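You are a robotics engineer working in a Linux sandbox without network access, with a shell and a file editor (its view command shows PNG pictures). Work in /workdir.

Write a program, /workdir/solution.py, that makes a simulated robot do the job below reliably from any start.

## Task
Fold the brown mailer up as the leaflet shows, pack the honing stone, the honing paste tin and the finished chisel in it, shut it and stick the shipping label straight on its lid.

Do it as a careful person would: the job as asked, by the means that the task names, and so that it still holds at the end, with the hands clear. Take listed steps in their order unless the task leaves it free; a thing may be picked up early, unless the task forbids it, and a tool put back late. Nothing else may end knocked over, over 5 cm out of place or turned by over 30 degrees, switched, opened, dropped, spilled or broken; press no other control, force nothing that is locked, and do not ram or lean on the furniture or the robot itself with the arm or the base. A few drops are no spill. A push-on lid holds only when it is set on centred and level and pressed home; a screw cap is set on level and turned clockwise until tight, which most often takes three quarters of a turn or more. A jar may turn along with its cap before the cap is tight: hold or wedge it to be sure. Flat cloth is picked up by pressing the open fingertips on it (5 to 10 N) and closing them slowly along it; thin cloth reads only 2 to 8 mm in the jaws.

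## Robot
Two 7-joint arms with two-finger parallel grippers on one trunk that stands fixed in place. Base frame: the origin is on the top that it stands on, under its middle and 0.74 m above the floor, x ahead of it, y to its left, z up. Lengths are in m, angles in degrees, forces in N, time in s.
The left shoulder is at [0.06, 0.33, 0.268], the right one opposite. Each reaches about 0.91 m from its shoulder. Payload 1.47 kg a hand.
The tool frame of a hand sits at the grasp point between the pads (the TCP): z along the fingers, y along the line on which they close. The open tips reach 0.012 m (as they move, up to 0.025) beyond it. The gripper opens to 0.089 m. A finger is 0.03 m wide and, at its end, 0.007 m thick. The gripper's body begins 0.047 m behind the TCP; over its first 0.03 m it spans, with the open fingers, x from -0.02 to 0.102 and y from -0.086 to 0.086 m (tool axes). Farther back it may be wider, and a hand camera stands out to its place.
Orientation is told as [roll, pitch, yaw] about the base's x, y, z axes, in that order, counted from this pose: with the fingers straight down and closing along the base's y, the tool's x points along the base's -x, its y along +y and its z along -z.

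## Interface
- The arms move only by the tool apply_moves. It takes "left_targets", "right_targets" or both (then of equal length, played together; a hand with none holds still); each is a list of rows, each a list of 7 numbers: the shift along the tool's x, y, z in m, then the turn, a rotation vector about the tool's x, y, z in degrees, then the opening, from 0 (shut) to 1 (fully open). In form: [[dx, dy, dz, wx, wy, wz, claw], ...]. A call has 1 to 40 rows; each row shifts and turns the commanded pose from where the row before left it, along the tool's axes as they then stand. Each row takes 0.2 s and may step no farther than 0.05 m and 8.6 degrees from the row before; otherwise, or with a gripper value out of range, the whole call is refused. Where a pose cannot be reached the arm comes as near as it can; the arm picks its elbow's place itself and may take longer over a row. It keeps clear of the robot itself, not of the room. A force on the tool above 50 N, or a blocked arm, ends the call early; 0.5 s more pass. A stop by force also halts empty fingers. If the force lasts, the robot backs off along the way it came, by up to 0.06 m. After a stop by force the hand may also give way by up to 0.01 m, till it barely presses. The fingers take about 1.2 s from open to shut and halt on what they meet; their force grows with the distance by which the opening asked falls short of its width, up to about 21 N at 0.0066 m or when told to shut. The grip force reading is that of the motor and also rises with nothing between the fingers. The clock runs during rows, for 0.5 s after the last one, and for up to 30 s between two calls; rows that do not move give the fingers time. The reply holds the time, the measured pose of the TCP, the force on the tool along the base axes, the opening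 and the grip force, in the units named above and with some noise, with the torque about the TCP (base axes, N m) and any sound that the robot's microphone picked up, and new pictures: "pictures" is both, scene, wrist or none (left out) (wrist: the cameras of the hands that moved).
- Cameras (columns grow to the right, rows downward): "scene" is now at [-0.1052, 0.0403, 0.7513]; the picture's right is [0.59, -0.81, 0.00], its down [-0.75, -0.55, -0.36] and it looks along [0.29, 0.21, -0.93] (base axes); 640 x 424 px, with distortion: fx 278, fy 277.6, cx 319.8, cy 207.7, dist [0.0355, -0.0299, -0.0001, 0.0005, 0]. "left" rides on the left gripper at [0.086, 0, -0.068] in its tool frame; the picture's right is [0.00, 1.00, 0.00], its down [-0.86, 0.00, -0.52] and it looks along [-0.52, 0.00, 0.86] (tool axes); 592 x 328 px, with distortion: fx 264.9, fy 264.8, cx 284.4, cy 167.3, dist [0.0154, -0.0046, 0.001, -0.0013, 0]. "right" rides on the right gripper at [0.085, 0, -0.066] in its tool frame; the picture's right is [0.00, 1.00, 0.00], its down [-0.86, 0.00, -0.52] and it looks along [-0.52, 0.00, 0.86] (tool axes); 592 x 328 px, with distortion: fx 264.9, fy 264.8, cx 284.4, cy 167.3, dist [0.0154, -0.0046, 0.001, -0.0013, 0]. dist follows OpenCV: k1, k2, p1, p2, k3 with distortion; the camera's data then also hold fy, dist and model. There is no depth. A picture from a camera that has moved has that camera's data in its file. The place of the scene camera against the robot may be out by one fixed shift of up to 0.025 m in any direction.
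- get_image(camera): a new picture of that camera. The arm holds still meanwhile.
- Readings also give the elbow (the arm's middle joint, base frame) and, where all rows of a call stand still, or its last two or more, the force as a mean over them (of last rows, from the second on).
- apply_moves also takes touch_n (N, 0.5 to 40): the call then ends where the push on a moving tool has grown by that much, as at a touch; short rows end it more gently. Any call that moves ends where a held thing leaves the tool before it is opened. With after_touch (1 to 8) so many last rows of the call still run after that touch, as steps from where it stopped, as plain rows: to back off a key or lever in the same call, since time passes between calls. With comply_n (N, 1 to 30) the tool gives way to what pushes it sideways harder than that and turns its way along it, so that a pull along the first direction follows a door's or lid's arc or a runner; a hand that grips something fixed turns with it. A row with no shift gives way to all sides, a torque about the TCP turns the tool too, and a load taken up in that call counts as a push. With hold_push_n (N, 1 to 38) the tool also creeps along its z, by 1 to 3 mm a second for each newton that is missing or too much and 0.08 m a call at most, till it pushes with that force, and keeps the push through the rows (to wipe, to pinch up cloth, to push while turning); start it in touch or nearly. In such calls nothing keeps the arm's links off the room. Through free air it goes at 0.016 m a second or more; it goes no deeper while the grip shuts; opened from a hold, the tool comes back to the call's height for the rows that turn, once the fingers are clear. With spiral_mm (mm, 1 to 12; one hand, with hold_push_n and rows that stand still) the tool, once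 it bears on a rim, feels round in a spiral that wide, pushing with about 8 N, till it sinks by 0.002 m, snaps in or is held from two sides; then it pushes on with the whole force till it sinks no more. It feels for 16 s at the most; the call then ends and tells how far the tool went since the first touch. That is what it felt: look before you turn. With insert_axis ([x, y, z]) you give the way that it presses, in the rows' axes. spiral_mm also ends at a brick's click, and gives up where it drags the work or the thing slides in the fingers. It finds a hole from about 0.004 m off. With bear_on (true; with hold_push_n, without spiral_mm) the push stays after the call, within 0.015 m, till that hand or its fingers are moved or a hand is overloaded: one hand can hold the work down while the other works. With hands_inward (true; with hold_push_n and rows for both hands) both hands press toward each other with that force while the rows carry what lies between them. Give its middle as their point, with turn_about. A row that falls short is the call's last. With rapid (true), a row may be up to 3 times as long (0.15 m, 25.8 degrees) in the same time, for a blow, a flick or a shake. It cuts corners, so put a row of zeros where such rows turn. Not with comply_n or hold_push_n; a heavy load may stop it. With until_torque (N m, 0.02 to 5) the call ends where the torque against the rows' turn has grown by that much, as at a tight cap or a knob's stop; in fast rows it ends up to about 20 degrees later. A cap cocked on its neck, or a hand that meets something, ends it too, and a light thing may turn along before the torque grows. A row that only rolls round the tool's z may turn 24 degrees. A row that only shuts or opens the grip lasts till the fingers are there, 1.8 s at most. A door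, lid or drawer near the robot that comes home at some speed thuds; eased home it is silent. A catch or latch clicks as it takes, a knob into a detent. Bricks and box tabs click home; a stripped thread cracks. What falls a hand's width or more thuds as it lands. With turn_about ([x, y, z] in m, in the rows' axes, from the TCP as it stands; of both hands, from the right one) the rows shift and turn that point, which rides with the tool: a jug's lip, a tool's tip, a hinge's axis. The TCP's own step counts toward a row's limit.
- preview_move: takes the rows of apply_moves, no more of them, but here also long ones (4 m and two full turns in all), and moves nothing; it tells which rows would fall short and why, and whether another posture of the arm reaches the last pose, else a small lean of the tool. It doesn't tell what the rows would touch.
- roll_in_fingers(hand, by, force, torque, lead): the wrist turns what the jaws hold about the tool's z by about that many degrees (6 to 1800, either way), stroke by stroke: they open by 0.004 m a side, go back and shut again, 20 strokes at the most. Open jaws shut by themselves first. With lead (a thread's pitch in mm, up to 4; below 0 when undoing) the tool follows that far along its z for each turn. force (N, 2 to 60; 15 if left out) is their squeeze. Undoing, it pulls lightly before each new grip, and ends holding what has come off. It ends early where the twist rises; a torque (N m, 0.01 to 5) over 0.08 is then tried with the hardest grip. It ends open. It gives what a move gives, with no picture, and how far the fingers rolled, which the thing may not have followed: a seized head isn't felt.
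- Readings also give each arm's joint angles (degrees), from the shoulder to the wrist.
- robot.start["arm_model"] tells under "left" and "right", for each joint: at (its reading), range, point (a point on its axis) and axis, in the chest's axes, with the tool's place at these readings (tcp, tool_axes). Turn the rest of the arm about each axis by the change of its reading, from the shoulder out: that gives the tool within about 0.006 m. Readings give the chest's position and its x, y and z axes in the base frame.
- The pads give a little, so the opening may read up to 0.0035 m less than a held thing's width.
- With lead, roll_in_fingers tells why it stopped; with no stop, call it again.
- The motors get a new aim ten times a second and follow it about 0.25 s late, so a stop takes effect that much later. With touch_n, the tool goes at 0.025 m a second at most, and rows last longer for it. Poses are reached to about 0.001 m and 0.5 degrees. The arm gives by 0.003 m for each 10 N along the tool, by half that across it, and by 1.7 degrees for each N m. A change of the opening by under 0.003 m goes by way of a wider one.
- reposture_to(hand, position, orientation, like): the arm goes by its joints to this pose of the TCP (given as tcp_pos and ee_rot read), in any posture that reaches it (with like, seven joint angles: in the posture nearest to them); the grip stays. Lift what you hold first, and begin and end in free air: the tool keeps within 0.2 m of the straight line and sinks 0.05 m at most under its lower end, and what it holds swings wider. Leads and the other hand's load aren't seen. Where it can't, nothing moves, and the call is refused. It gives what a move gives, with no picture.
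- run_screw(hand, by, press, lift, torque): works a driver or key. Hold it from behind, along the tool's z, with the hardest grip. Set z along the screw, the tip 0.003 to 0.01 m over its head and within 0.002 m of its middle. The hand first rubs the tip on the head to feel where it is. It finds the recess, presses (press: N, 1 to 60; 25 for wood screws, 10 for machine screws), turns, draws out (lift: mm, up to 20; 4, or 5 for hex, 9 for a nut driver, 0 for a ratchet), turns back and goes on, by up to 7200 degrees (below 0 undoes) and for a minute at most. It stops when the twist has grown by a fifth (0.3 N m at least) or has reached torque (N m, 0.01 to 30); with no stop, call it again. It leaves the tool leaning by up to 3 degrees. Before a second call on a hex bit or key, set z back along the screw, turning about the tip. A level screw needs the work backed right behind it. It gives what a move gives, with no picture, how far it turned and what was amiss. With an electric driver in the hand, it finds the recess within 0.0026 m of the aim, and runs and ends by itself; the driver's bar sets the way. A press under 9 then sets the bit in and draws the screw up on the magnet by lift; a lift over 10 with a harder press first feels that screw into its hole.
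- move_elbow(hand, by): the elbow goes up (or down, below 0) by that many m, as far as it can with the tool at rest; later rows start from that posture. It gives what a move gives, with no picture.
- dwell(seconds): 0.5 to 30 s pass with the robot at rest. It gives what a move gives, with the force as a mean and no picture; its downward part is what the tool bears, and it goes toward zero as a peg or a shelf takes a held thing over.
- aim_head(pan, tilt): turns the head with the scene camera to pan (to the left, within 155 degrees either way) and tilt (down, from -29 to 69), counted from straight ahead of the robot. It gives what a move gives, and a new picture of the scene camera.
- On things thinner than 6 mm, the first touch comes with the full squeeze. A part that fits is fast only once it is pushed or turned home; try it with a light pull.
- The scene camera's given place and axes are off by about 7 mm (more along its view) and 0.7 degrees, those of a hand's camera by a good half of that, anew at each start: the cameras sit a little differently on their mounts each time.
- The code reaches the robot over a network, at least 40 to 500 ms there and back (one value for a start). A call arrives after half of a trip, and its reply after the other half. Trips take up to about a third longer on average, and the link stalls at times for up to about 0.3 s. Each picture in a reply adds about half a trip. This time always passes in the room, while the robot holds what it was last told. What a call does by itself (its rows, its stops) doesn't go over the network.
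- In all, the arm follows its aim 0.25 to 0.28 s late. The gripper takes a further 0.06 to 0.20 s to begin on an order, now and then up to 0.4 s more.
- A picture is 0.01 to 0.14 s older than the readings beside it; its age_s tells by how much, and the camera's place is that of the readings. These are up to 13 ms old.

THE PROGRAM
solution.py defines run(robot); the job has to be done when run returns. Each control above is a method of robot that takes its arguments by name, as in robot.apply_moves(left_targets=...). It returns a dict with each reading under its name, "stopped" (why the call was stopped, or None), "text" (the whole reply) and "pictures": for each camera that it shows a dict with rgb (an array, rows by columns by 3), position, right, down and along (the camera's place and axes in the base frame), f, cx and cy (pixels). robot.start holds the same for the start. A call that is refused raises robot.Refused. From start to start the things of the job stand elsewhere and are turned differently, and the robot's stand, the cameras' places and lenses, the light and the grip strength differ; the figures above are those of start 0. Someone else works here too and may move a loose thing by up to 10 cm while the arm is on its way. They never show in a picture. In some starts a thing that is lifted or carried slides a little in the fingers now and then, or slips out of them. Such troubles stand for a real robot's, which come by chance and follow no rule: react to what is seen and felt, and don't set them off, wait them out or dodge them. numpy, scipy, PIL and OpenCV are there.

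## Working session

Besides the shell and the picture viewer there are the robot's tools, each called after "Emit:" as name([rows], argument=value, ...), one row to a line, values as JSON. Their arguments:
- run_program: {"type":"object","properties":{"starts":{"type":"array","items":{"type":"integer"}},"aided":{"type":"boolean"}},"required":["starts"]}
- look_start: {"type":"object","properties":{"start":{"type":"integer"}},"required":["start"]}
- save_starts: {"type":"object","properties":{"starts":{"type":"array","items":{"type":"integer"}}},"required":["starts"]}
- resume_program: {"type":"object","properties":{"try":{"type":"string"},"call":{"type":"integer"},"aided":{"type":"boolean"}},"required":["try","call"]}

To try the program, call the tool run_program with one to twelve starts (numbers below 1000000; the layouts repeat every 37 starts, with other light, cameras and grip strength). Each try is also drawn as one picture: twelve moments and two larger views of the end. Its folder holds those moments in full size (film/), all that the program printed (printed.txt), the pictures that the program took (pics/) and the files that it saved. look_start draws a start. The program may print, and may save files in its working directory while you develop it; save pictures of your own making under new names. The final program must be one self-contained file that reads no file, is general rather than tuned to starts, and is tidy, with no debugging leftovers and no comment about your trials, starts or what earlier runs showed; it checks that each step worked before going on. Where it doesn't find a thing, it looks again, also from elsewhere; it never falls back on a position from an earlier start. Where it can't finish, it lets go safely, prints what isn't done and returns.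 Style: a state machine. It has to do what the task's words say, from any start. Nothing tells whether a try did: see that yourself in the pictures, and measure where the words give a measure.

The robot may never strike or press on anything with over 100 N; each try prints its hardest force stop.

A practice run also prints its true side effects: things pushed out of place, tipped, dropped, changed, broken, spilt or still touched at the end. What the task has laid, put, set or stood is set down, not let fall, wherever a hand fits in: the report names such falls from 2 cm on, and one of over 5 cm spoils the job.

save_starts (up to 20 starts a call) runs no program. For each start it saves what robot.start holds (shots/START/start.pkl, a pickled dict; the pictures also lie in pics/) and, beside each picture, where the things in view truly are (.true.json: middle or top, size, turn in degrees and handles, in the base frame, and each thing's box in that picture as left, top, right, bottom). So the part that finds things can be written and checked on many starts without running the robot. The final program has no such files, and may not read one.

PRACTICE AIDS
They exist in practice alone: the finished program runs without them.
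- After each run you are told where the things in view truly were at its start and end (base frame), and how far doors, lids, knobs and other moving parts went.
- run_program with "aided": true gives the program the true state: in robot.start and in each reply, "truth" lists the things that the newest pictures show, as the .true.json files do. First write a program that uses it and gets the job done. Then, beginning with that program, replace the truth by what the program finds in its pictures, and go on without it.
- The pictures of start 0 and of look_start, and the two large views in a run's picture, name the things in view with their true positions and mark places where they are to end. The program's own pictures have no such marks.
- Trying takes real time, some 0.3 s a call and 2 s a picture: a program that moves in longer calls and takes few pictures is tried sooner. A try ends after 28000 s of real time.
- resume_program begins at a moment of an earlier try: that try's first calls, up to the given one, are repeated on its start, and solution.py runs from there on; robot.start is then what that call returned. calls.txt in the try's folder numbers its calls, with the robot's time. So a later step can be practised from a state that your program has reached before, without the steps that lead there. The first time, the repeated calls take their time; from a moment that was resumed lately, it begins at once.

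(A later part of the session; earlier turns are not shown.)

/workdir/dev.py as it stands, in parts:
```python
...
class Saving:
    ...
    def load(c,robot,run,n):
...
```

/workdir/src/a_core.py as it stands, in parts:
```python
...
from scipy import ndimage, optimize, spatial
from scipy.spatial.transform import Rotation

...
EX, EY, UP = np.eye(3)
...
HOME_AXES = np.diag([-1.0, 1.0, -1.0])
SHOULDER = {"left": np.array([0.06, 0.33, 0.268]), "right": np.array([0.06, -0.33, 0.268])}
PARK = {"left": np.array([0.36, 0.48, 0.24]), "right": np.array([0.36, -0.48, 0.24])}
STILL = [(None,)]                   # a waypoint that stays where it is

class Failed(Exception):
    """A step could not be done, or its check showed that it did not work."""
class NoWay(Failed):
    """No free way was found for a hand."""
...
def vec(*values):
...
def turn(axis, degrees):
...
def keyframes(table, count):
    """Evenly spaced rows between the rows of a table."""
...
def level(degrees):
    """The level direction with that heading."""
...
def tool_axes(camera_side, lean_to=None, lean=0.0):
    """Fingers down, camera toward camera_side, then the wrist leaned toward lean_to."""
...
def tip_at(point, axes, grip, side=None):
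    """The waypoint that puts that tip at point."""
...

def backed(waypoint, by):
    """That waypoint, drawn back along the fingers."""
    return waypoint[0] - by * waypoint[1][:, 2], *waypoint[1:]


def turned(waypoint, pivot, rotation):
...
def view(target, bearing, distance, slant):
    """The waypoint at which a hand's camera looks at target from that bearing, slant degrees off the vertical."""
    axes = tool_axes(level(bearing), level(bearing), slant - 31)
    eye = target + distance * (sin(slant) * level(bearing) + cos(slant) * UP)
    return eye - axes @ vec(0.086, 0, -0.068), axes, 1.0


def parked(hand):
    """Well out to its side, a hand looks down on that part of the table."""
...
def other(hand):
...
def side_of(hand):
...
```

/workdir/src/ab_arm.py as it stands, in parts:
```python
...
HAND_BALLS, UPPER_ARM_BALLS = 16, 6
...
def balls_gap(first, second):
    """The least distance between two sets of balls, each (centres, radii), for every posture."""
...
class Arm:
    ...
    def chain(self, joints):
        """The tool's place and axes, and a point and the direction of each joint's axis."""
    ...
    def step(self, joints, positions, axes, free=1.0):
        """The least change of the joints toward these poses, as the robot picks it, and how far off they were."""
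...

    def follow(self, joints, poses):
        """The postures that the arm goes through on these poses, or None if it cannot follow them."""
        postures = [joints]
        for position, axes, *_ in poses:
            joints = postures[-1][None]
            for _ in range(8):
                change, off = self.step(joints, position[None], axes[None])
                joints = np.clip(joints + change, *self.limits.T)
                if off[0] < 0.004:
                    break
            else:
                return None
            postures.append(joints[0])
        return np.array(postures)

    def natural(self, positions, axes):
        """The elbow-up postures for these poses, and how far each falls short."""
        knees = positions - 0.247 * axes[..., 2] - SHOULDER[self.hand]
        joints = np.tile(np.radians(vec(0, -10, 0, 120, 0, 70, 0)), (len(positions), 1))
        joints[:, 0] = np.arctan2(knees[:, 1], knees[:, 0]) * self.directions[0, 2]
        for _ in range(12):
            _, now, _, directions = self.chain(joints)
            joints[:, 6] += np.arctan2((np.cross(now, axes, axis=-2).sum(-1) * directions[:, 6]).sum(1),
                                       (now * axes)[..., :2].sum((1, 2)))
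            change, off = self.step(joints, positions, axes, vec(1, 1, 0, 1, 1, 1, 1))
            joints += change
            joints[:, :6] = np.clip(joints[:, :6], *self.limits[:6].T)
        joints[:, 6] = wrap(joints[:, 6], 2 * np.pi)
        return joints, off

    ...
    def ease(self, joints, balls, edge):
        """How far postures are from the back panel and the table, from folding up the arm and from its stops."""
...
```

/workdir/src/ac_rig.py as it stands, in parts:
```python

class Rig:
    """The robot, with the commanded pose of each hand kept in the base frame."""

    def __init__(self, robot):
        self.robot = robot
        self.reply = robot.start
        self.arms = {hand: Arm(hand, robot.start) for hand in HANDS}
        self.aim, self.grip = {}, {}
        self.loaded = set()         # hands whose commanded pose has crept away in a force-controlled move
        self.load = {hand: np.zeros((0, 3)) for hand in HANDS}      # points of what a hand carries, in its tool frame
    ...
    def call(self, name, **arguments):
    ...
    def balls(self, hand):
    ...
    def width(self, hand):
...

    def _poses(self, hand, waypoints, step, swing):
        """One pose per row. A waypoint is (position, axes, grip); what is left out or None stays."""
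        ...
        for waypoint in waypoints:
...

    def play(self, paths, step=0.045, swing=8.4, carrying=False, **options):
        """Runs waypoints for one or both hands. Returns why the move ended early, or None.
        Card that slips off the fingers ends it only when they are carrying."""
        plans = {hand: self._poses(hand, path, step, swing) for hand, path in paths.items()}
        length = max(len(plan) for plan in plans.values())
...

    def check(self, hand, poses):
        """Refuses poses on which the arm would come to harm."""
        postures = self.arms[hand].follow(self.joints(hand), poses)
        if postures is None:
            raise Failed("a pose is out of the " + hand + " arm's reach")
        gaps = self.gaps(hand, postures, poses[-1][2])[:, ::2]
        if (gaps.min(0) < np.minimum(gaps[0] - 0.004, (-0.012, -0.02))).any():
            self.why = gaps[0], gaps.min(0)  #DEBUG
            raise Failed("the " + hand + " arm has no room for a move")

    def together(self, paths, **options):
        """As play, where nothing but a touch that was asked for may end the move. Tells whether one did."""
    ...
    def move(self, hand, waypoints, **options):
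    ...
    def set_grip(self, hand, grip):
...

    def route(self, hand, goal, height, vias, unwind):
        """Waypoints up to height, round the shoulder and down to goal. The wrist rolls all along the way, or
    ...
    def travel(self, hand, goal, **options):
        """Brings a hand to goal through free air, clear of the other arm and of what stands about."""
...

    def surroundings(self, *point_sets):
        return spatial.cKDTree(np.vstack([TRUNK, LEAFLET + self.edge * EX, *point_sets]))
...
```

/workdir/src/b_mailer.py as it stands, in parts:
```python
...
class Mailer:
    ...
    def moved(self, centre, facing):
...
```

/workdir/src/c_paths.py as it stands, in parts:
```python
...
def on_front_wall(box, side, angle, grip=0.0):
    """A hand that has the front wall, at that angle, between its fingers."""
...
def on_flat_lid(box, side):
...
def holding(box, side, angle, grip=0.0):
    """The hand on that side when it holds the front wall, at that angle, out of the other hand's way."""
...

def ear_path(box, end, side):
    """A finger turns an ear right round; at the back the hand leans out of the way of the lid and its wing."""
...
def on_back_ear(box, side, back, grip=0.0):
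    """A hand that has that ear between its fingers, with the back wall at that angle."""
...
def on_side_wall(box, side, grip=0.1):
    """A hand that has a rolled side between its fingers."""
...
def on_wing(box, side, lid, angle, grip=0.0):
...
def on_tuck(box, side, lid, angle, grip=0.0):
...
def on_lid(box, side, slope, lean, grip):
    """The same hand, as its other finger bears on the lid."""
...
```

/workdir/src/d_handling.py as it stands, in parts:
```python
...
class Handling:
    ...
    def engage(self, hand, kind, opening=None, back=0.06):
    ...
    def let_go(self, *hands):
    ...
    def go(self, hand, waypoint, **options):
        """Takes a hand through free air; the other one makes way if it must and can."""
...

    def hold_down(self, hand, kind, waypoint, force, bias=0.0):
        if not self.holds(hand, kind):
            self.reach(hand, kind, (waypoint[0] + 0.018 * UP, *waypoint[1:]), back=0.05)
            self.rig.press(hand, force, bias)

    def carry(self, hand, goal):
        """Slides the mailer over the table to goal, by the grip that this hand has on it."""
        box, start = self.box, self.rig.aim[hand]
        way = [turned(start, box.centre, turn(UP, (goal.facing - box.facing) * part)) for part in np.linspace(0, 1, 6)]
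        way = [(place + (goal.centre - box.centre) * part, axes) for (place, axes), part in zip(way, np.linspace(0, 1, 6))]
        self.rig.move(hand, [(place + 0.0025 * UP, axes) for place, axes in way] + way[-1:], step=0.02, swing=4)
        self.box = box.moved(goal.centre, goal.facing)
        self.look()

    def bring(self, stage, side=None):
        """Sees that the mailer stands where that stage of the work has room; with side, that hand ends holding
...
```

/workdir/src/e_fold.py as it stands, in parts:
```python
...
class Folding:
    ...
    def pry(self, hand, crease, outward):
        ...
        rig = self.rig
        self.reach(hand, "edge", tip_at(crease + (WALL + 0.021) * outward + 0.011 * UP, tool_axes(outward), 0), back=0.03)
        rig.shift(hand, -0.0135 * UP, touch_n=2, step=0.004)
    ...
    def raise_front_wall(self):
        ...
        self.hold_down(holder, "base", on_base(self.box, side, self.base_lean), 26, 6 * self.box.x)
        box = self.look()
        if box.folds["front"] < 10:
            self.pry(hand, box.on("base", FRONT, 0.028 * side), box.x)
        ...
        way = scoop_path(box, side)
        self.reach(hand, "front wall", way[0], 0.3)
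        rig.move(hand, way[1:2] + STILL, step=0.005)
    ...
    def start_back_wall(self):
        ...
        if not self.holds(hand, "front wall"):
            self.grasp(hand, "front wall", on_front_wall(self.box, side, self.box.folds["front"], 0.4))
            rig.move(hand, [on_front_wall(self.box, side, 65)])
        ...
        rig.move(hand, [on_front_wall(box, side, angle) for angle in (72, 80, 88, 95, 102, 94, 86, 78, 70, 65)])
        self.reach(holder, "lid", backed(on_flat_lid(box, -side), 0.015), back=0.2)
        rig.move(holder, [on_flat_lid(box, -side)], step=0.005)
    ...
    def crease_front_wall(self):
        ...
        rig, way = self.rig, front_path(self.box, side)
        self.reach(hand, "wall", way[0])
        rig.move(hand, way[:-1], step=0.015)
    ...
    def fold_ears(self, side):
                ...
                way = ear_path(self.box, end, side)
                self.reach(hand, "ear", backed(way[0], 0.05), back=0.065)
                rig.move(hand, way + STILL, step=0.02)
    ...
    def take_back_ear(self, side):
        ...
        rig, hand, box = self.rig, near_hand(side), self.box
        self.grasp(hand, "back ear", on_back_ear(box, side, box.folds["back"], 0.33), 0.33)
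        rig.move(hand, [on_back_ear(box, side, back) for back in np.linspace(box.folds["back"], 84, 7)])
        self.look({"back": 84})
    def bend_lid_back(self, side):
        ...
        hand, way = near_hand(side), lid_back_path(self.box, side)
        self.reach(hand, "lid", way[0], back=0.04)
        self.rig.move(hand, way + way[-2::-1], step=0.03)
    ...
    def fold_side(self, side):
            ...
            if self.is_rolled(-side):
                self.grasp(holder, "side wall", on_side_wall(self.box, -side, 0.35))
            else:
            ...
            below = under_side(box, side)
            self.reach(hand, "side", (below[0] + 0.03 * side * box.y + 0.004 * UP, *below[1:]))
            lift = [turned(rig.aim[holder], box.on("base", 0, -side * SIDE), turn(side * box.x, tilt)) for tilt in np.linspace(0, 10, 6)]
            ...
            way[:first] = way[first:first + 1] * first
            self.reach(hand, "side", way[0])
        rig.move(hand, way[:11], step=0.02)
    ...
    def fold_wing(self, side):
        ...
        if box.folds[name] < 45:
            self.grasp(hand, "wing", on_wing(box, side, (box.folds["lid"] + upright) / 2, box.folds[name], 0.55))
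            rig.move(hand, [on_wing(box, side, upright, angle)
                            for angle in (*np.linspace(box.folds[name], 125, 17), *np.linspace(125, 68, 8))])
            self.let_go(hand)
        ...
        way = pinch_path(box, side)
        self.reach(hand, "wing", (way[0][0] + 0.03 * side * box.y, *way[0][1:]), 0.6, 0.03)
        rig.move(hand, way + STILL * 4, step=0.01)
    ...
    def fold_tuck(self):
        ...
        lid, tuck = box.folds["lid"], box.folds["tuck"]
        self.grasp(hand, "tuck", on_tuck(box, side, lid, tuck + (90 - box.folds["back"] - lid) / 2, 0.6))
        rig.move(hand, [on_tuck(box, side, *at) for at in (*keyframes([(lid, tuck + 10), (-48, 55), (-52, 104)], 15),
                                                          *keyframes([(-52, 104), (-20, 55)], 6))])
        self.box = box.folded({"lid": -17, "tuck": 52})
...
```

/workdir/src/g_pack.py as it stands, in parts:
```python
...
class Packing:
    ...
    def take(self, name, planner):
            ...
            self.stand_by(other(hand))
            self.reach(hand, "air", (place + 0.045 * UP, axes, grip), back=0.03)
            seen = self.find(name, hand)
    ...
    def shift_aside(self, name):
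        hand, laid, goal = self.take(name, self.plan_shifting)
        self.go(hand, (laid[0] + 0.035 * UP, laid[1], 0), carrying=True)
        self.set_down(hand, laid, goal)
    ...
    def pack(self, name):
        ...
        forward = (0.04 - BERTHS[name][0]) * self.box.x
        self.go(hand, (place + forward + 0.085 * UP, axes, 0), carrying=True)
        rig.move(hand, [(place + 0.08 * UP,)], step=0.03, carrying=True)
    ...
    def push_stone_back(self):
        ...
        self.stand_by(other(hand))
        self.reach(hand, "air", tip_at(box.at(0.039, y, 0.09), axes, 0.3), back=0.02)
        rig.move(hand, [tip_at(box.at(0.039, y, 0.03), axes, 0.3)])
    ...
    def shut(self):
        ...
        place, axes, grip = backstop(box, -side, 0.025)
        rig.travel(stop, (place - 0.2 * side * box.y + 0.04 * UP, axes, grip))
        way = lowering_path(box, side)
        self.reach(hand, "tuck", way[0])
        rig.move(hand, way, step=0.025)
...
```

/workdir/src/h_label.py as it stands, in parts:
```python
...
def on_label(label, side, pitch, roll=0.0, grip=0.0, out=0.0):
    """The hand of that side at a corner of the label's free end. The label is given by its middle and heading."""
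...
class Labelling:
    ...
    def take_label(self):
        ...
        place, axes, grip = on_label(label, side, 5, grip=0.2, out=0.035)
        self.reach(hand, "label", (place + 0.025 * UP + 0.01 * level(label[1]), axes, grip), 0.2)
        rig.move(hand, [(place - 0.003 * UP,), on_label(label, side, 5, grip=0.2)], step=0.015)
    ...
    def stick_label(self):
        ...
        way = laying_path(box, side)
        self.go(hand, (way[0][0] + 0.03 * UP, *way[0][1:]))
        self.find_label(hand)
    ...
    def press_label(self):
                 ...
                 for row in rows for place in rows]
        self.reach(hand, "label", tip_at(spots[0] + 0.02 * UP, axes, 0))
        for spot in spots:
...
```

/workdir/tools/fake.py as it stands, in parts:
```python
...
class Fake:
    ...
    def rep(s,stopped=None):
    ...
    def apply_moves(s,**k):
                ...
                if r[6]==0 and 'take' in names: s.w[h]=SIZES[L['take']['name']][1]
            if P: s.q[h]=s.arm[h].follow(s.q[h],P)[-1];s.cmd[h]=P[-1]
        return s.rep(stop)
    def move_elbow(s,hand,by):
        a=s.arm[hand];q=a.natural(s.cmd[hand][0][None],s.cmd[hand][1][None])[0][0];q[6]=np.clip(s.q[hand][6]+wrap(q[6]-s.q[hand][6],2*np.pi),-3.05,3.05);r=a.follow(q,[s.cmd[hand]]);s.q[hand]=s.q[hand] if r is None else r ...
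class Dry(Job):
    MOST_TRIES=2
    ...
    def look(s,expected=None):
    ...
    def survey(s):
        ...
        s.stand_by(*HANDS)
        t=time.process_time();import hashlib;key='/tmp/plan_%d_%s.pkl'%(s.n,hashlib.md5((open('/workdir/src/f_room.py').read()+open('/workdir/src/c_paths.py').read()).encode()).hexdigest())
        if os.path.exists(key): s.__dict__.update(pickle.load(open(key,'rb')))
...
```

```bash
cd /workdir
python3 - <<'E'
import sys;sys.path.insert(0,'tools')
from sub import sub
s=open('src/ac_rig.py').read()
a=s.index('    def _poses');b=s.index('    def play')
s=s[:a]+s[b:]
s=s.replace('self._poses(hand, path, step, swing)','rows_of((*self.aim[hand], self.grip[hand]), path, step, swing)')
a=s.index('    def check');b=s.index('    def together')
s=s[:a]+'''    def check(self, hand, poses):
        """Refuses poses on which the arm would come to harm."""
        postures, reached = self.arms[hand].follow(self.joints(hand)[None], poses)
        if not reached.all():
            raise Failed("a pose is out of the " + hand + " arm's reach")
        gaps = self.gaps(hand, postures[0], poses[-1][2])
        if (gaps.min(0) < np.minimum(gaps[0] - 0.004, LEAST_GAPS)).any():
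            self.why = gaps[0], gaps.min(0)  #DEBUG
            raise Failed("the " + hand + " arm has no room for a move")

'''+s[b:]
a=s.index('    def route');b=s.index('    def surroundings')
s=s[:a]+'''    def travel(self, hand, goal, then=(), carrying=False):
        """Brings a hand to goal through free air, in a posture from which it can go on along the waypoints then."""
        start = (*self.aim[hand], self.grip[hand])
        goal = rows_of(start, [goal], 9, 360)[-1]
        lifted, first = self.clear_of(hand, self.joints(hand), start)
        for posture in self.postures_for(hand, goal, then):
            hover, last = self.clear_of(hand, posture, goal)
            way = self.way_between(hand, first, last)
            if way is not None:
                break
        else:
            raise NoWay("no free way was found for the " + hand + " hand")
        if lifted is not start:
            self.move(hand, [lifted], carrying=carrying)
        places, axes = self.arms[hand].chain(way)[:2]
        places[-1], axes[-1] = hover[:2]
        for posture, pose in zip(way, zip(places, axes)):
            self.swing(hand, posture, pose, carrying)
        if hover is not goal or goal[2] != start[2]:
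            self.move(hand, [hover, goal], carrying=carrying)

    def swing(self, hand, posture, pose, carrying):
        """Goes straight to a posture, joint by joint."""
        orientation = Rotation.from_matrix(pose[1] @ HOME_AXES).as_euler("xyz", degrees=True)
        for _ in range(2):
            try:
                reason = self.call("reposture_to", hand=hand, position=pose[0].tolist(), orientation=orientation.tolist(),
                                   like=np.degrees(posture).tolist())["stopped"]
            except self.robot.Refused as refusal:
                raise NoWay("the " + hand + " arm refused a move: " + str(refusal)) from None
            self.loaded.discard(hand)
            self.aim[hand] = self.pose(hand) if reason else pose
            if not reason:
                return
            if carrying or "held thing left" not in reason:
                break
        raise Failed("a move ended early: " + reason)

    def postures_for(self, hand, goal, then):
        """The postures in which the arm can take a pose and the waypoints after it; the roomiest first."""
        arm, swivels = self.arms[hand], vec(0, 25, -25, 50, -50)
        joints, off = arm.natural(np.tile(goal[0], (5, 1)), np.tile(goal[1], (5, 1, 1)), swivels)
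        postures, reached = arm.follow(joints, [goal] + rows_of(goal, then, 0.06, 15))
        gaps = np.array([self.gaps(hand, row[1:], goal[2]).min(0) for row in postures])
        room = np.minimum(gaps - MARGINS, 0.02)[:, [0, 2, 3]].sum(1) - 0.0001 * np.abs(swivels)
        fit = reached.all(1) & (off < 0.003) & (gaps >= LEAST_GAPS + 0.004).all(1)
        return [postures[k, 1] for k in np.argsort(-room) if fit[k]][:2]

    def clear_of(self, hand, posture, pose):
        """The nearest pose above or behind this one in which the hand has room all round, and its posture."""
        options = []
        for direction in (UP, -pose[1][:, 2]):
            poses = [pose] + [(pose[0] + by * direction, *pose[1:]) for by in np.arange(0.015, 0.22, 0.015)]
            (postures,), (reached,) = self.arms[hand].follow(posture[None], poses)
            gaps = np.minimum(*(self.gaps(hand, postures[1:], grip) for grip in (pose[2], self.grip[hand])))
            fit = np.logical_and.accumulate(reached & (gaps >= np.minimum(gaps[0] - 0.002, LEAST_GAPS + 0.004)).all(1))
            room = np.where(fit, np.minimum(gaps[:, 1], MARGINS[1] + 0.005), -1)
            end = room.argmax()
            options.append((room[end] + gaps[:end + 1, 1].min() - 0.0005 * end, poses[end], postures[end + 1]))
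        return max(options, key=lambda option: option[0])[1:]

    def way_between(self, hand, first, last):
        """Postures that end with last, each of which the arm has room to go to straight from the one before; or None."""
        arm, ends = self.arms[hand], np.array([first, last])
        end_places, end_gaps = arm.chain(ends)[0], self.gaps(hand, ends, self.grip[hand])

        def has_room(postures):
            away = 0.15 * np.linalg.norm(arm.chain(postures)[0][:, None] - end_places, axis=2)
            needed = np.minimum(MARGINS, (end_gaps - 0.005 + away[..., None]).min(1))
            return (self.gaps(hand, postures, self.grip[hand]) >= needed).all(1)

        def is_free(a, b):
            postures = np.linspace(a, b, int(np.abs(b - a) @ vec(30, 30, 20, 25, 15, 15, 6)) + 3)
            places = arm.chain(postures)[0]
            bow = np.linalg.norm(places - np.linspace(places[0], places[-1], len(places)), axis=1).max()
            return bow < 0.14 and places[:, 2].min() > places[[0, -1], 2].min() - 0.03 and has_room(postures).all()

        if is_free(first, last):
            return ends[1:]
        chance = np.random.default_rng(0)
        parts = np.clip(chance.uniform(-0.3, 1.3, (400, 1)) + chance.normal(0, 0.2, (400, 7)), 0, 1)
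        stops = first + (last - first) * parts + chance.normal(0, 0.3, (400, 7)) * chance.uniform(0, 1, (400, 1)) ** 0.5
        stops = np.clip(stops, *(arm.limits * 0.97).T)
        stops = np.vstack([ends, stops[has_room(stops)][:120]])
        lengths, tried = spatial.distance.cdist(stops, stops, "chebyshev") + 0.3 * spatial.distance.cdist(stops, stops) + 0.5, {}
        while len(tried) < 600:
            before, way = csgraph.dijkstra(lengths, indices=0, return_predecessors=True)[1], [1]
            while way[0] > 0:
                way.insert(0, before[way[0]])
            if way[0] < 0:
                break
            for a, b in zip(way, way[1:]):
                if (a, b) not in tried:
                    tried[a, b] = is_free(stops[a], stops[b])
                if not tried[a, b]:
                    lengths[a, b] = lengths[b, a] = 0
                    break
            else:
                return stops[way[1:]]
        return None

    def gaps(self, hand, postures, grip):
        """For each posture, as in MARGINS: the arm's distance from the other one, the hand's and the arm's from what
        stands about, and its ease."""
        arm = self.arms[hand]
        centres, radii = balls = arm.balls(postures, grip)
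        places, axes = arm.chain(postures)[:2]
        centres = np.concatenate([places[:, None] + self.load[hand] @ axes.transpose(0, 2, 1), centres], 1)
        radii, split = np.r_[np.full(len(self.load[hand]), 0.015), radii], len(self.load[hand]) + HAND_BALLS
        about = self.obstacles.query(centres[:, :-UPPER_ARM_BALLS], distance_upper_bound=0.15)[0]
        about = np.minimum(about, centres[:, :-UPPER_ARM_BALLS, 2]) - radii[:-UPPER_ARM_BALLS]
        return np.stack([balls_gap((centres, radii), self.balls(other(hand))), about[:, :split].min(1), about[:, split:].min(1),
                         arm.ease(postures, balls, self.edge)], 1)

'''+s[b:]
s=s.replace('''

class Rig:''','''

# ---------------------------------------------------------------- moving

MARGINS = vec(0.035, 0.02, 0.018, 0.0)          # that an arm keeps in free air: see Rig.gaps
LEAST_GAPS = vec(-0.012, -1, -0.018, -0.02)     # and at its work; the balls are larger than the arm


def rows_of(start, waypoints, step, swing):
    """One pose per row. A waypoint is (position, axes, grip); what is left out or None stays."""
    (position, axes, grip), poses = start, []
    for waypoint in waypoints:
        given = (*waypoint, None, None)[:3]
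        goal, goal_axes, grip = (old if new is None else new for new, old in zip(given, (position, axes, grip)))
        spin = Rotation.from_matrix(axes.T @ goal_axes).as_rotvec()
        rows = max(np.linalg.norm(goal - position) / step, np.degrees(np.linalg.norm(spin)) / swing)
        rows = max(1, int(np.ceil(rows - 1e-6)))
        for part in np.arange(1, rows + 1) / rows:
            poses.append((position + (goal - position) * part, axes @ Rotation.from_rotvec(spin * part).as_matrix(), grip))
        position, axes = goal, goal_axes
    return poses


class Rig:''',1)
open('src/ac_rig.py','w').write(s)
s=open('src/ab_arm.py').read()
a=s.index('    def follow');b=s.index('    def natural')
s=s[:a]+'''    def follow(self, joints, poses):
        """From each of these postures: it and those that the arm goes through on the poses, and which poses it reaches."""
        postures, reached = [joints], []
        for position, axes, *_ in poses:
            for _ in range(8):
                change, off = self.step(joints, position[None], axes[None])
                joints = np.clip(joints + change, *self.limits.T)
                if off.max() < 0.004:
                    break
            postures.append(joints)
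            reached.append(off < 0.004)
        return np.stack(postures, 1), np.stack(reached, 1)

'''+s[b:]
s=s.replace('def natural(self, positions, axes):','def natural(self, positions, axes, swivel=0.0):').replace('''        joints[:, 0] = np.arctan2(knees[:, 1], knees[:, 0]) * self.directions[0, 2]
''','''        joints[:, 2] = np.radians(swivel)
        joints[:, 0] = np.arctan2(knees[:, 1], knees[:, 0]) * self.directions[0, 2] - joints[:, 2]
''').replace('"""The elbow-up postures for these poses, and how far each falls short."""','"""The elbow-up postures for these poses, with the upper arm turned by swivel, and how far each falls short."""')
open('src/ab_arm.py','w').write(s)
sub('src/a_core.py','from scipy.spatial.transform','from scipy.sparse import csgraph\nfrom scipy.spatial.transform')
sub('src/a_core.py','''PARK = {"left": np.array([0.36, 0.48, 0.24]), "right": np.array([0.36, -0.48, 0.24])}\n''','')
sub('src/a_core.py','return eye - axes @ vec(0.086, 0, -0.068), axes, 1.0','return eye - axes @ vec(0.086, 0, -0.068), axes, None')
s=open('src/d_handling.py').read()
a=s.index('    def go(');b=s.index('    def hold_down')
s=s[:a]+'''    def go(self, hand, waypoint, then=(), carrying=False):
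        """Takes a hand through free air; the other one makes way if it must and can."""
        try:
            self.rig.travel(hand, waypoint, then, carrying)
        except NoWay:
            if other(hand) in self.busy:
                raise
            self.rig.travel(other(hand), parked(other(hand)))
            self.rig.travel(hand, waypoint, then, carrying)

    def reach(self, hand, kind, way, opening=None, back=0.06):
        """Brings a hand to the start of the way on which it is to work on something."""
        self.let_go(hand)
        self.go(hand, way[0], way[1:])
        self.engage(hand, kind, opening, back)

    def grasp(self, hand, kind, way, opening=0.3):
        """Takes hold of the card at the start of that way, coming along the fingers."""
        self.reach(hand, kind, [backed(way[0], 0.04), *way], opening, 0.07)
        if self.rig.move(hand, way[:1], touch_n=9):
            raise Failed("a finger landed on the " + kind)
        self.rig.set_grip(hand, 0)
        if self.rig.width(hand) < 0.0015:
            raise Failed("the " + kind + " was not caught")

'''+s[b:]
s=s.replace('self.reach(hand, kind, (waypoint[0] + 0.018 * UP, *waypoint[1:]), back=0.05)','self.reach(hand, kind, [moved(waypoint, 0.018 * UP), waypoint], back=0.05)')
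a=s.index('    def carry(');b=s.index('    def bring')
s=s[:a]+'''    def carry(self, hand, goal):
        """Slides the mailer over the table to goal, by the grip that this hand has on it."""
        way = carrying_path(self.rig.aim[hand], self.box, goal)
        self.rig.move(hand, [moved(pose, 0.0025 * UP) for pose in way] + way[-1:], step=0.02, swing=4)
        self.box = self.box.moved(goal.centre, goal.facing)
        self.look()

'''+s[b:]
s=s.replace('''            self.look()
            self.grasp(hand, "front wall", holding(self.box, side_of(hand), self.box.folds["front"], 0.4), 0.4)''','''            box = self.look()
            self.grasp(hand, "front wall", carrying_path(holding(box, side_of(hand), box.folds["front"], 0.4), box, goal), 0.4)''')
open('src/d_handling.py','w').write(s)
sub('src/a_core.py','''def backed(waypoint, by):
    """That waypoint, drawn back along the fingers."""
    return waypoint[0] - by * waypoint[1][:, 2], *waypoint[1:]
''','''def moved(waypoint, by):
    return waypoint[0] + by, *waypoint[1:]


def backed(waypoint, by):
    """That waypoint, drawn back along the fingers."""
    return moved(waypoint, -by * waypoint[1][:, 2])
''')
sub('src/c_paths.py','''def ear_path(''','''def carrying_path(grip, box, goal):
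    """A hand with that grip on the mailer slides it to goal."""
    return [moved(turned(grip, box.centre, turn(UP, (goal.facing - box.facing) * part)), (goal.centre - box.centre) * part)
            for part in np.linspace(0, 1, 6)]


def ear_path(''')
f='src/e_fold.py'
sub(f,'self.reach(hand, "edge", tip_at(crease + (WALL + 0.021) * outward + 0.011 * UP, tool_axes(outward), 0), back=0.03)','''start = tip_at(crease + (WALL + 0.021) * outward + 0.011 * UP, tool_axes(outward), 0)
        self.reach(hand, "edge", [start, moved(start, 0.03 * UP - 0.035 * outward)], back=0.03)''')
sub(f,'self.reach(hand, "front wall", way[0], 0.3)','self.reach(hand, "front wall", way + carrying_path(on_front_wall(box, side, 65), box, self.places["lift"][0]), 0.3)')
sub(f,'self.grasp(hand, "front wall", on_front_wall(self.box, side, self.box.folds["front"], 0.4))','''self.grasp(hand, "front wall", [on_front_wall(self.box, side, self.box.folds["front"], 0.4)])''')
sub(f,'self.reach(holder, "lid", backed(on_flat_lid(box, -side), 0.015), back=0.2)','self.reach(holder, "lid", [backed(on_flat_lid(box, -side), 0.015)], back=0.2)')
sub(f,'self.reach(hand, "wall", way[0]','self.reach(hand, "wall", way',0)
sub(f,'backed(way[0], 0.05), back=0.065','[backed(way[0], 0.05), *way], back=0.065')
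sub(f,'''        self.grasp(hand, "back ear", on_back_ear(box, side, box.folds["back"], 0.33), 0.33)
        rig.move(hand, [on_back_ear(box, side, back) for back in np.linspace(box.folds["back"], 84, 7)])''','''        way = [on_back_ear(box, side, back) for back in np.linspace(box.folds["back"], 84, 7)]
        self.grasp(hand, "back ear", [on_back_ear(box, side, box.folds["back"], 0.33), *way], 0.33)
        rig.move(hand, way)''')
sub(f,'self.reach(hand, "lid", way[0], back=0.04)','self.reach(hand, "lid", way, back=0.04)')
sub(f,'on_side_wall(self.box, -side, 0.35))','[on_side_wall(self.box, -side, 0.35)])')
sub(f,'self.reach(hand, "side", (below[0] + 0.03 * side * box.y + 0.004 * UP, *below[1:]))','self.reach(hand, "side", [moved(below, 0.03 * side * box.y + 0.004 * UP), *way])')
sub(f,'self.reach(hand, "side", way[0])','self.reach(hand, "side", way)')
sub(f,'''            self.grasp(hand, "wing", on_wing(box, side, (box.folds["lid"] + upright) / 2, box.folds[name], 0.55))
            rig.move(hand, [on_wing(box, side, upright, angle)
                            for angle in (*np.linspace(box.folds[name], 125, 17), *np.linspace(125, 68, 8))])''','''            way = [on_wing(box, side, upright, angle) for angle in (*np.linspace(box.folds[name], 125, 17), *np.linspace(125, 68, 8))]
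            self.grasp(hand, "wing", [on_wing(box, side, (box.folds["lid"] + upright) / 2, box.folds[name], 0.55), *way])
            rig.move(hand, way)''')
sub(f,'self.reach(hand, "wing", (way[0][0] + 0.03 * side * box.y, *way[0][1:]), 0.6, 0.03)','self.reach(hand, "wing", [moved(way[0], 0.03 * side * box.y), *way], 0.6, 0.03)')
sub(f,'''        self.grasp(hand, "tuck", on_tuck(box, side, lid, tuck + (90 - box.folds["back"] - lid) / 2, 0.6))
        rig.move(hand, [on_tuck(box, side, *at) for at in (*keyframes([(lid, tuck + 10), (-48, 55), (-52, 104)], 15),
                                                          *keyframes([(-52, 104), (-20, 55)], 6))])''','''        way = [on_tuck(box, side, *at) for at in (*keyframes([(lid, tuck + 10), (-48, 55), (-52, 104)], 15),
                                                  *keyframes([(-52, 104), (-20, 55)], 6))]
        self.grasp(hand, "tuck", [on_tuck(box, side, lid, tuck + (90 - box.folds["back"] - lid) / 2, 0.6), *way])
        rig.move(hand, way)''')
f='src/g_pack.py'
sub(f,'self.reach(hand, "air", (place + 0.045 * UP, axes, grip), back=0.03)','self.reach(hand, "air", [(place + 0.045 * UP, axes, grip), (place,)], back=0.03)')
sub(f,'(laid[0] + 0.035 * UP, laid[1], 0), carrying','(laid[0] + 0.035 * UP, laid[1], 0), [laid], carrying')
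sub(f,'(place + forward + 0.085 * UP, axes, 0), carrying','(place + forward + 0.085 * UP, axes, 0), [(place,)], carrying')
sub(f,'self.reach(hand, "air", tip_at(box.at(0.039, y, 0.09), axes, 0.3), back=0.02)','self.reach(hand, "air", [tip_at(box.at(x, y, z), axes, 0.3) for x, z in ((0.039, 0.09), (-0.014, 0.01))], back=0.02)')
sub(f,'self.reach(hand, "tuck", way[0])','self.reach(hand, "tuck", [*way, on_lid(box, side, 0, 12, 0.65)])')
sub(f,'rig.travel(stop, (place - 0.2 * side * box.y + 0.04 * UP, axes, grip))','self.go(stop, (place - 0.2 * side * box.y + 0.04 * UP, axes, grip), [(place,)])')
f='src/h_label.py'
sub(f,'self.reach(hand, "label", (place + 0.025 * UP + 0.01 * level(label[1]), axes, grip), 0.2)','self.reach(hand, "label", [(place + 0.025 * UP + 0.01 * level(label[1]), axes, grip), on_label(label, side, 22, 18)], 0.2)')
sub(f,'self.go(hand, (way[0][0] + 0.03 * UP, *way[0][1:]))','self.go(hand, moved(way[0], 0.03 * UP), way)')
sub(f,'self.reach(hand, "label", tip_at(spots[0] + 0.02 * UP, axes, 0))','self.reach(hand, "label", [tip_at(spot + 0.02 * UP, axes, 0) for spot in spots])')
s=open('tools/fake.py').read()
a=s.index('    def move_elbow');b=s.index('class Dry')
s=s[:a]+'''    Refused=KeyError
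    def reposture_to(s,hand,position,orientation,like):
        q=np.radians(like);s.t+=.6+np.abs(np.degrees(q-s.q[hand])).max()/45;s.q[hand]=q;s.cmd[hand]=(vec(*position),Rotation.from_euler('xyz',orientation,degrees=True).as_matrix()@HOME_AXES);s.elbows=getattr(s,'elbows',0)+1;return s.rep()
'''+s[b:]
s=s.replace('s.arm[h].follow(s.q[h],P)[-1]','s.arm[h].follow(s.q[h][None],P)[0][0,-1]').replace('elbows\'','swings\'').replace('s.elbows','s.swings')
open('tools/fake.py','w').write(s)
E
time python3 tools/fake.py 8 17 18 20 27 33 19 32 -q| cut -c1-250
```

```text
trouble: no free way was found for the right hand
    8 ('fold_side', -1) ['fold_side:160', 'bend_lid_back:143', 'reach:48'] 
not done: pack finished chisel
    ok 17 622s robot, 114s cpu, swings 102 ['hisel']
trouble: no free way was found for the left hand
    18 ('fold_wing', -1) ['fold_wing:213', 'hold_tray:200', 'bring:85'] 
trouble: no free way was found for the left hand
    20 ('fold_wing', -1) ['fold_wing:213', 'hold_tray:200', 'bring:85'] 
trouble: no free way was found for the left hand
    27 ('shut',) ['shut:171', 'go:43', 'travel:139'] 
view 19 left -25
trouble: a pose is out of the left arm's reach
    19 ('fold_wing', -1) ['fold_wing:213', 'hold_tray:204', 'let_go:21'] 
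trouble: no free way was found for the left hand
    33 ('shut',) ['shut:171', 'go:43', 'travel:139'] 
trouble: no free way was found for the left hand
    32 ('shut',) ['shut:171', 'go:43', 'travel:139'] 
real	5m37.769s
user	9m9.241s
sys	0m11.214s
```

```bash
cd /workdir; cat > v/why.py <<'E'
import sys;sys.path.insert(0,'/workdir/tools')
from fake import *
import fake
def travel(s,hand,goal,then=(),carrying=False):
    try: return OLD(s,hand,goal,then,carrying)
    except NoWay:
        arm=s.arms[hand];goal=rows_of((*s.aim[hand],s.grip[hand]),[goal],9,360)[-1]
        print('FAIL',[f.name for f in traceback.extract_stack()][-5:-1],hand,'from',s.aim[hand][0],np.degrees(s.joints(hand)).round(),'to',goal[0],goal[1][:,2],'other',s.aim[other(hand)][0],'fit',len(s.postures_for(hand,goal,then)))
        sw=vec(0,25,-25);j,off=arm.natural(np.tile(goal[0],(3,1)),np.tile(goal[1],(3,1,1)),sw);P,ok=arm.follow(j,[goal]+rows_of(goal,then,.06,15))
        for k in range(3):
            g=s.gaps(hand,P[k,1:],goal[2]);print('    ',np.degrees(P[k,1]).round(),np.degrees(P[k,-1]).round(),off[k].round(3),ok[k].sum(),len(g),g.min(0).round(3),g.argmin(0))
        raise
OLD=Rig.travel;Rig.travel=travel
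import multiprocessing as mp
with mp.Pool(2) as p: p.map(one,[int(a) for a in sys.argv[1:] if a[0]!='-'],1)
E
python3 v/why.py 33 8 20 19 -q 2>&1 | cut -c1-220
```

```text
FAIL ['shift_aside', 'take', 'reach', 'go'] left from [0.4042 0.3033 0.2707] [ -4. -17.  -0. 127.  12.  82.  45.] to [ 0.2209 -0.1206  0.0771] [ 0. -0. -1.] other [0.4042 0.0367 0.2707] fit 2
     [  70.   15.    0.  126.   -0.   40. -116.] [  70.   20.    0.  127.   -0.   33. -116.] 0.0 2 2 [ 0.046 -0.01   0.076  0.168] [0 1 1 0]
     [  46.   16.   25.  126.  -10.   40. -108.] [  47.   22.   23.  126.  -15.   34. -105.] 0.0 2 2 [ 0.035 -0.01   0.229  0.168] [0 1 1 0]
     [  95.   16.  -25.  126.   10.   40. -123.] [  93.   22.  -23.  126.   15.   34. -126.] 0.0 2 2 [ 0.057 -0.01   0.036  0.168] [0 1 1 0]
FAIL ['fold_side', 'bend_lid_back', 'reach', 'go'] right from [0.319  0.0951 0.1155] [ 46.  20.   8. 110.  12.  60.  47.] to [0.2933 0.17   0.2406] [ 0.  0. -1.] other [0.338  0.3049 0.0358] fit 0
     [65. 15. -0. 95. -0. 69. 65.] [ 74.   9.   6. 111.  -1.  60.  81.] 0.0 9 9 [-0.05  -0.013  0.031  0.168] [6 2 8 0]
     [43. 17. 25. 95. -7. 70. 70.] [ 51.  10.  31. 111.  -6.  60.  84.] 0.0 9 9 [-0.05  -0.013  0.043  0.168] [6 2 8 0]
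     [ 87.  17. -25.  95.   7.  70.  60.] [ 98.   9. -19. 111.   4.  60.  77.] 0.0 9 9 [-0.05  -0.013  0.02   0.168] [6 2 8 0]
trouble: no free way was found for the right hand
    8 ('fold_side', -1) ['fold_side:160', 'bend_lid_back:143', 'reach:48'] 
FAIL ['bring', 'grasp', 'reach', 'go'] left from [ 0.4852 -0.0267  0.2707] [34. 16. -0. 91. 17. 75. 81.] to [ 0.451  -0.1173  0.0854] [-0.065  -0.3689 -0.9272] other [ 0.4852 -0.2933  0.2707] fit 0
     [ 45.  27.  -0. 109.  33.  35.  99.] [ 67.  32. -10. 112.  34.  17. 138.] 0.0 7 7 [ 0.127 -0.013 -0.027  0.15 ] [6 6 6 6]
     [ 22.  29.  25. 111.  13.  31. 112.] [ 51.  32.   6. 114.  11.  13. 155.] 0.0 7 7 [ 0.127 -0.013 -0.016  0.078] [6 6 6 6]
     [ 67.  30. -25. 108.  48.  42.  90.] [ 84.  36. -28. 110.  54.  23. 126.] 0.0 7 7 [ 0.127 -0.013 -0.024  0.163] [6 6 6 6]
FAIL ['bring', 'grasp', 'reach', 'go'] left from [ 0.4852 -0.0267  0.2707] [34. 16. -0. 91. 17. 75. 81.] to [ 0.451  -0.1173  0.0854] [-0.065  -0.3689 -0.9272] other [ 0.3718 -0.5601  0.3055] fit 0
     [ 45.  27.  -0. 109.  33.  35.  99.] [ 67.  32. -10. 112.  34.  17. 138.] 0.0 7 7 [ 0.197 -0.013 -0.027  0.15 ] [6 6 6 6]
     [ 22.  29.  25. 111.  13.  31. 112.] [ 51.  32.   6. 114.  11.  13. 155.] 0.0 7 7 [ 0.218 -0.013 -0.016  0.078] [6 6 6 6]
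     [ 67.  30. -25. 108.  48.  42.  90.] [ 84.  36. -28. 110.  54.  23. 126.] 0.0 7 7 [ 0.182 -0.013 -0.024  0.163] [6 6 6 6]
trouble: no free way was found for the left hand
    20 ('fold_wing', -1) ['fold_wing:213', 'hold_tray:200', 'bring:85'] 
FAIL ['shift_aside', 'take', 'reach', 'go'] left from [0.4252 0.2493 0.2707] [  4. -13.   0. 123.  13.  79.  53.] to [ 0.411  -0.218   0.0748] [ 0.  0. -1.] other [ 0.4252 -0.0173  0.2707] fit 1
     [57. 45.  0. 77.  0. 58. 57.] [57. 49.  0. 78.  0. 53. 57.] 0.0 2 2 [-0.042 -0.023  0.081  0.168] [1 1 0 0]
     [ 40.  48.  25.  77. -21.  60.  69.] [ 41.  52.  24.  78. -23.  55.  69.] 0.0 2 2 [-0.038 -0.023  0.227  0.168] [0 1 1 0]
     [ 74.  48. -25.  77.  21.  60.  46.] [ 74.  52. -24.  78.  23.  55.  45.] 0.0 2 2 [-0.034 -0.023  0.03   0.168] [1 1 1 0]
FAIL ['shift_aside', 'take', 'reach', 'go'] left from [0.41  0.415 0.093] [-14.  -7.  -0. 150.   0.  37.  11.] to [ 0.2785 -0.198   0.0771] [ 0.  0. -1.] other [ 0.4252 -0.0173  0.2707] fit 2
     [ 68.  30.  -0. 103.   0.  48. -86.] [ 68.  34.   0. 104.   0.  42. -86.] 0.0 2 2 [ 0.02  -0.     0.052  0.168] [0 1 1 0]
     [ 46.  32.  25. 102. -17.  49. -75.] [ 47.  37.  23. 103. -20.  44. -74.] 0.0 2 2 [ 0.007 -0.     0.229  0.168] [0 1 1 0]
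     [ 89.  32. -25. 102.  17.  49. -98.] [ 88.  37. -23. 103.  20.  44. -99.] 0.0 2 2 [ 0.036 -0.     0.004  0.168] [0 1 1 0]
FAIL ['one', 'run', 'shut', 'go'] left from [0.4942 0.0933 0.2707] [ 22.   7.   0. 102.  16.  76.  69.] to [0.2131 0.1364 0.1017] [ 0.265  -0.1236 -0.9563] other [ 0.4942 -0.1733  0.2707] fit 0
     [ 57. -51.  -0. 181. -16.  34. -91.] [ 41.   7.  18. 144. -39.  19. -65.] 0.023 4 5 [ 0.19  -0.022  0.005 -0.056] [4 4 0 0]
     [  44.  -53.   25.  181.   17.   35. -111.] [  3.  13.  56. 142. -54.  25. -54.] 0.022 4 5 [ 0.19  -0.022  0.009 -0.056] [4 4 0 0]
     [ 72. -52. -25. 181. -44.  41. -74.] [ 86.   7. -25. 145. -26.  16. -74.] 0.0 5 5 [ 0.19  -0.022  0.012 -0.055] [4 4 0 0]
FAIL ['one', 'run', 'shut', 'go'] left from [0.4942 0.0933 0.2707] [ 22.   7.   0. 102.  16.  76.  69.] to [0.2131 0.1364 0.1017] [ 0.265  -0.1236 -0.9563] other [ 0.3718 -0.5601  0.3055] fit 0
     [ 57. -51.  -0. 181. -16.  34. -91.] [ 41.   7.  18. 144. -39.  19. -65.] 0.023 4 5 [ 0.18  -0.022  0.005 -0.056] [4 4 0 0]
     [  44.  -53.   25.  181.   17.   35. -111.] [  3.  13.  56. 142. -54.  25. -54.] 0.022 4 5 [ 0.18  -0.022  0.009 -0.056] [4 4 0 0]
     [ 72. -52. -25. 181. -44.  41. -74.] [ 86.   7. -25. 145. -26.  16. -74.] 0.0 5 5 [ 0.18  -0.022  0.012 -0.055] [4 4 0 0]
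trouble: no free way was found for the left hand
    33 ('shut',) ['shut:171', 'go:43', 'travel:5'] 
FAIL ['mapstar', 'one', 'run', 'survey'] left from [0.3718 0.5601 0.3055] [-36. -12.   0. 116.  -1.  83. -10.] to [ 0.3652 -0.3053  0.2221] [-0.1418  0.0661 -0.9877] other [ 0.3718 -0.5601  0.3055] fit 0
     [ 62.  70.   1.   9.   4. 108.  39.] [ 62.  70.   1.   9.   4. 108.  39.] 0.045 0 1 [0.148 0.09  0.065 0.041] [0 0 0 0]
     [ 61.  69.  22.  11. -16. 107.  42.] [ 61.  69.  22.  11. -16. 107.  42.] 0.051 0 1 [0.145 0.088 0.053 0.049] [0 0 0 0]
     [ 63.  69. -20.  11.  25. 108.  35.] [ 63.  69. -20.  11.  25. 108.  35.] 0.054 0 1 [0.149 0.092 0.083 0.05 ] [0 0 0 0]
view 19 left -25
trouble: a pose is out of the left arm's reach
    19 ('fold_wing', -1) ['fold_wing:213', 'hold_tray:204', 'let_go:21'] 
```

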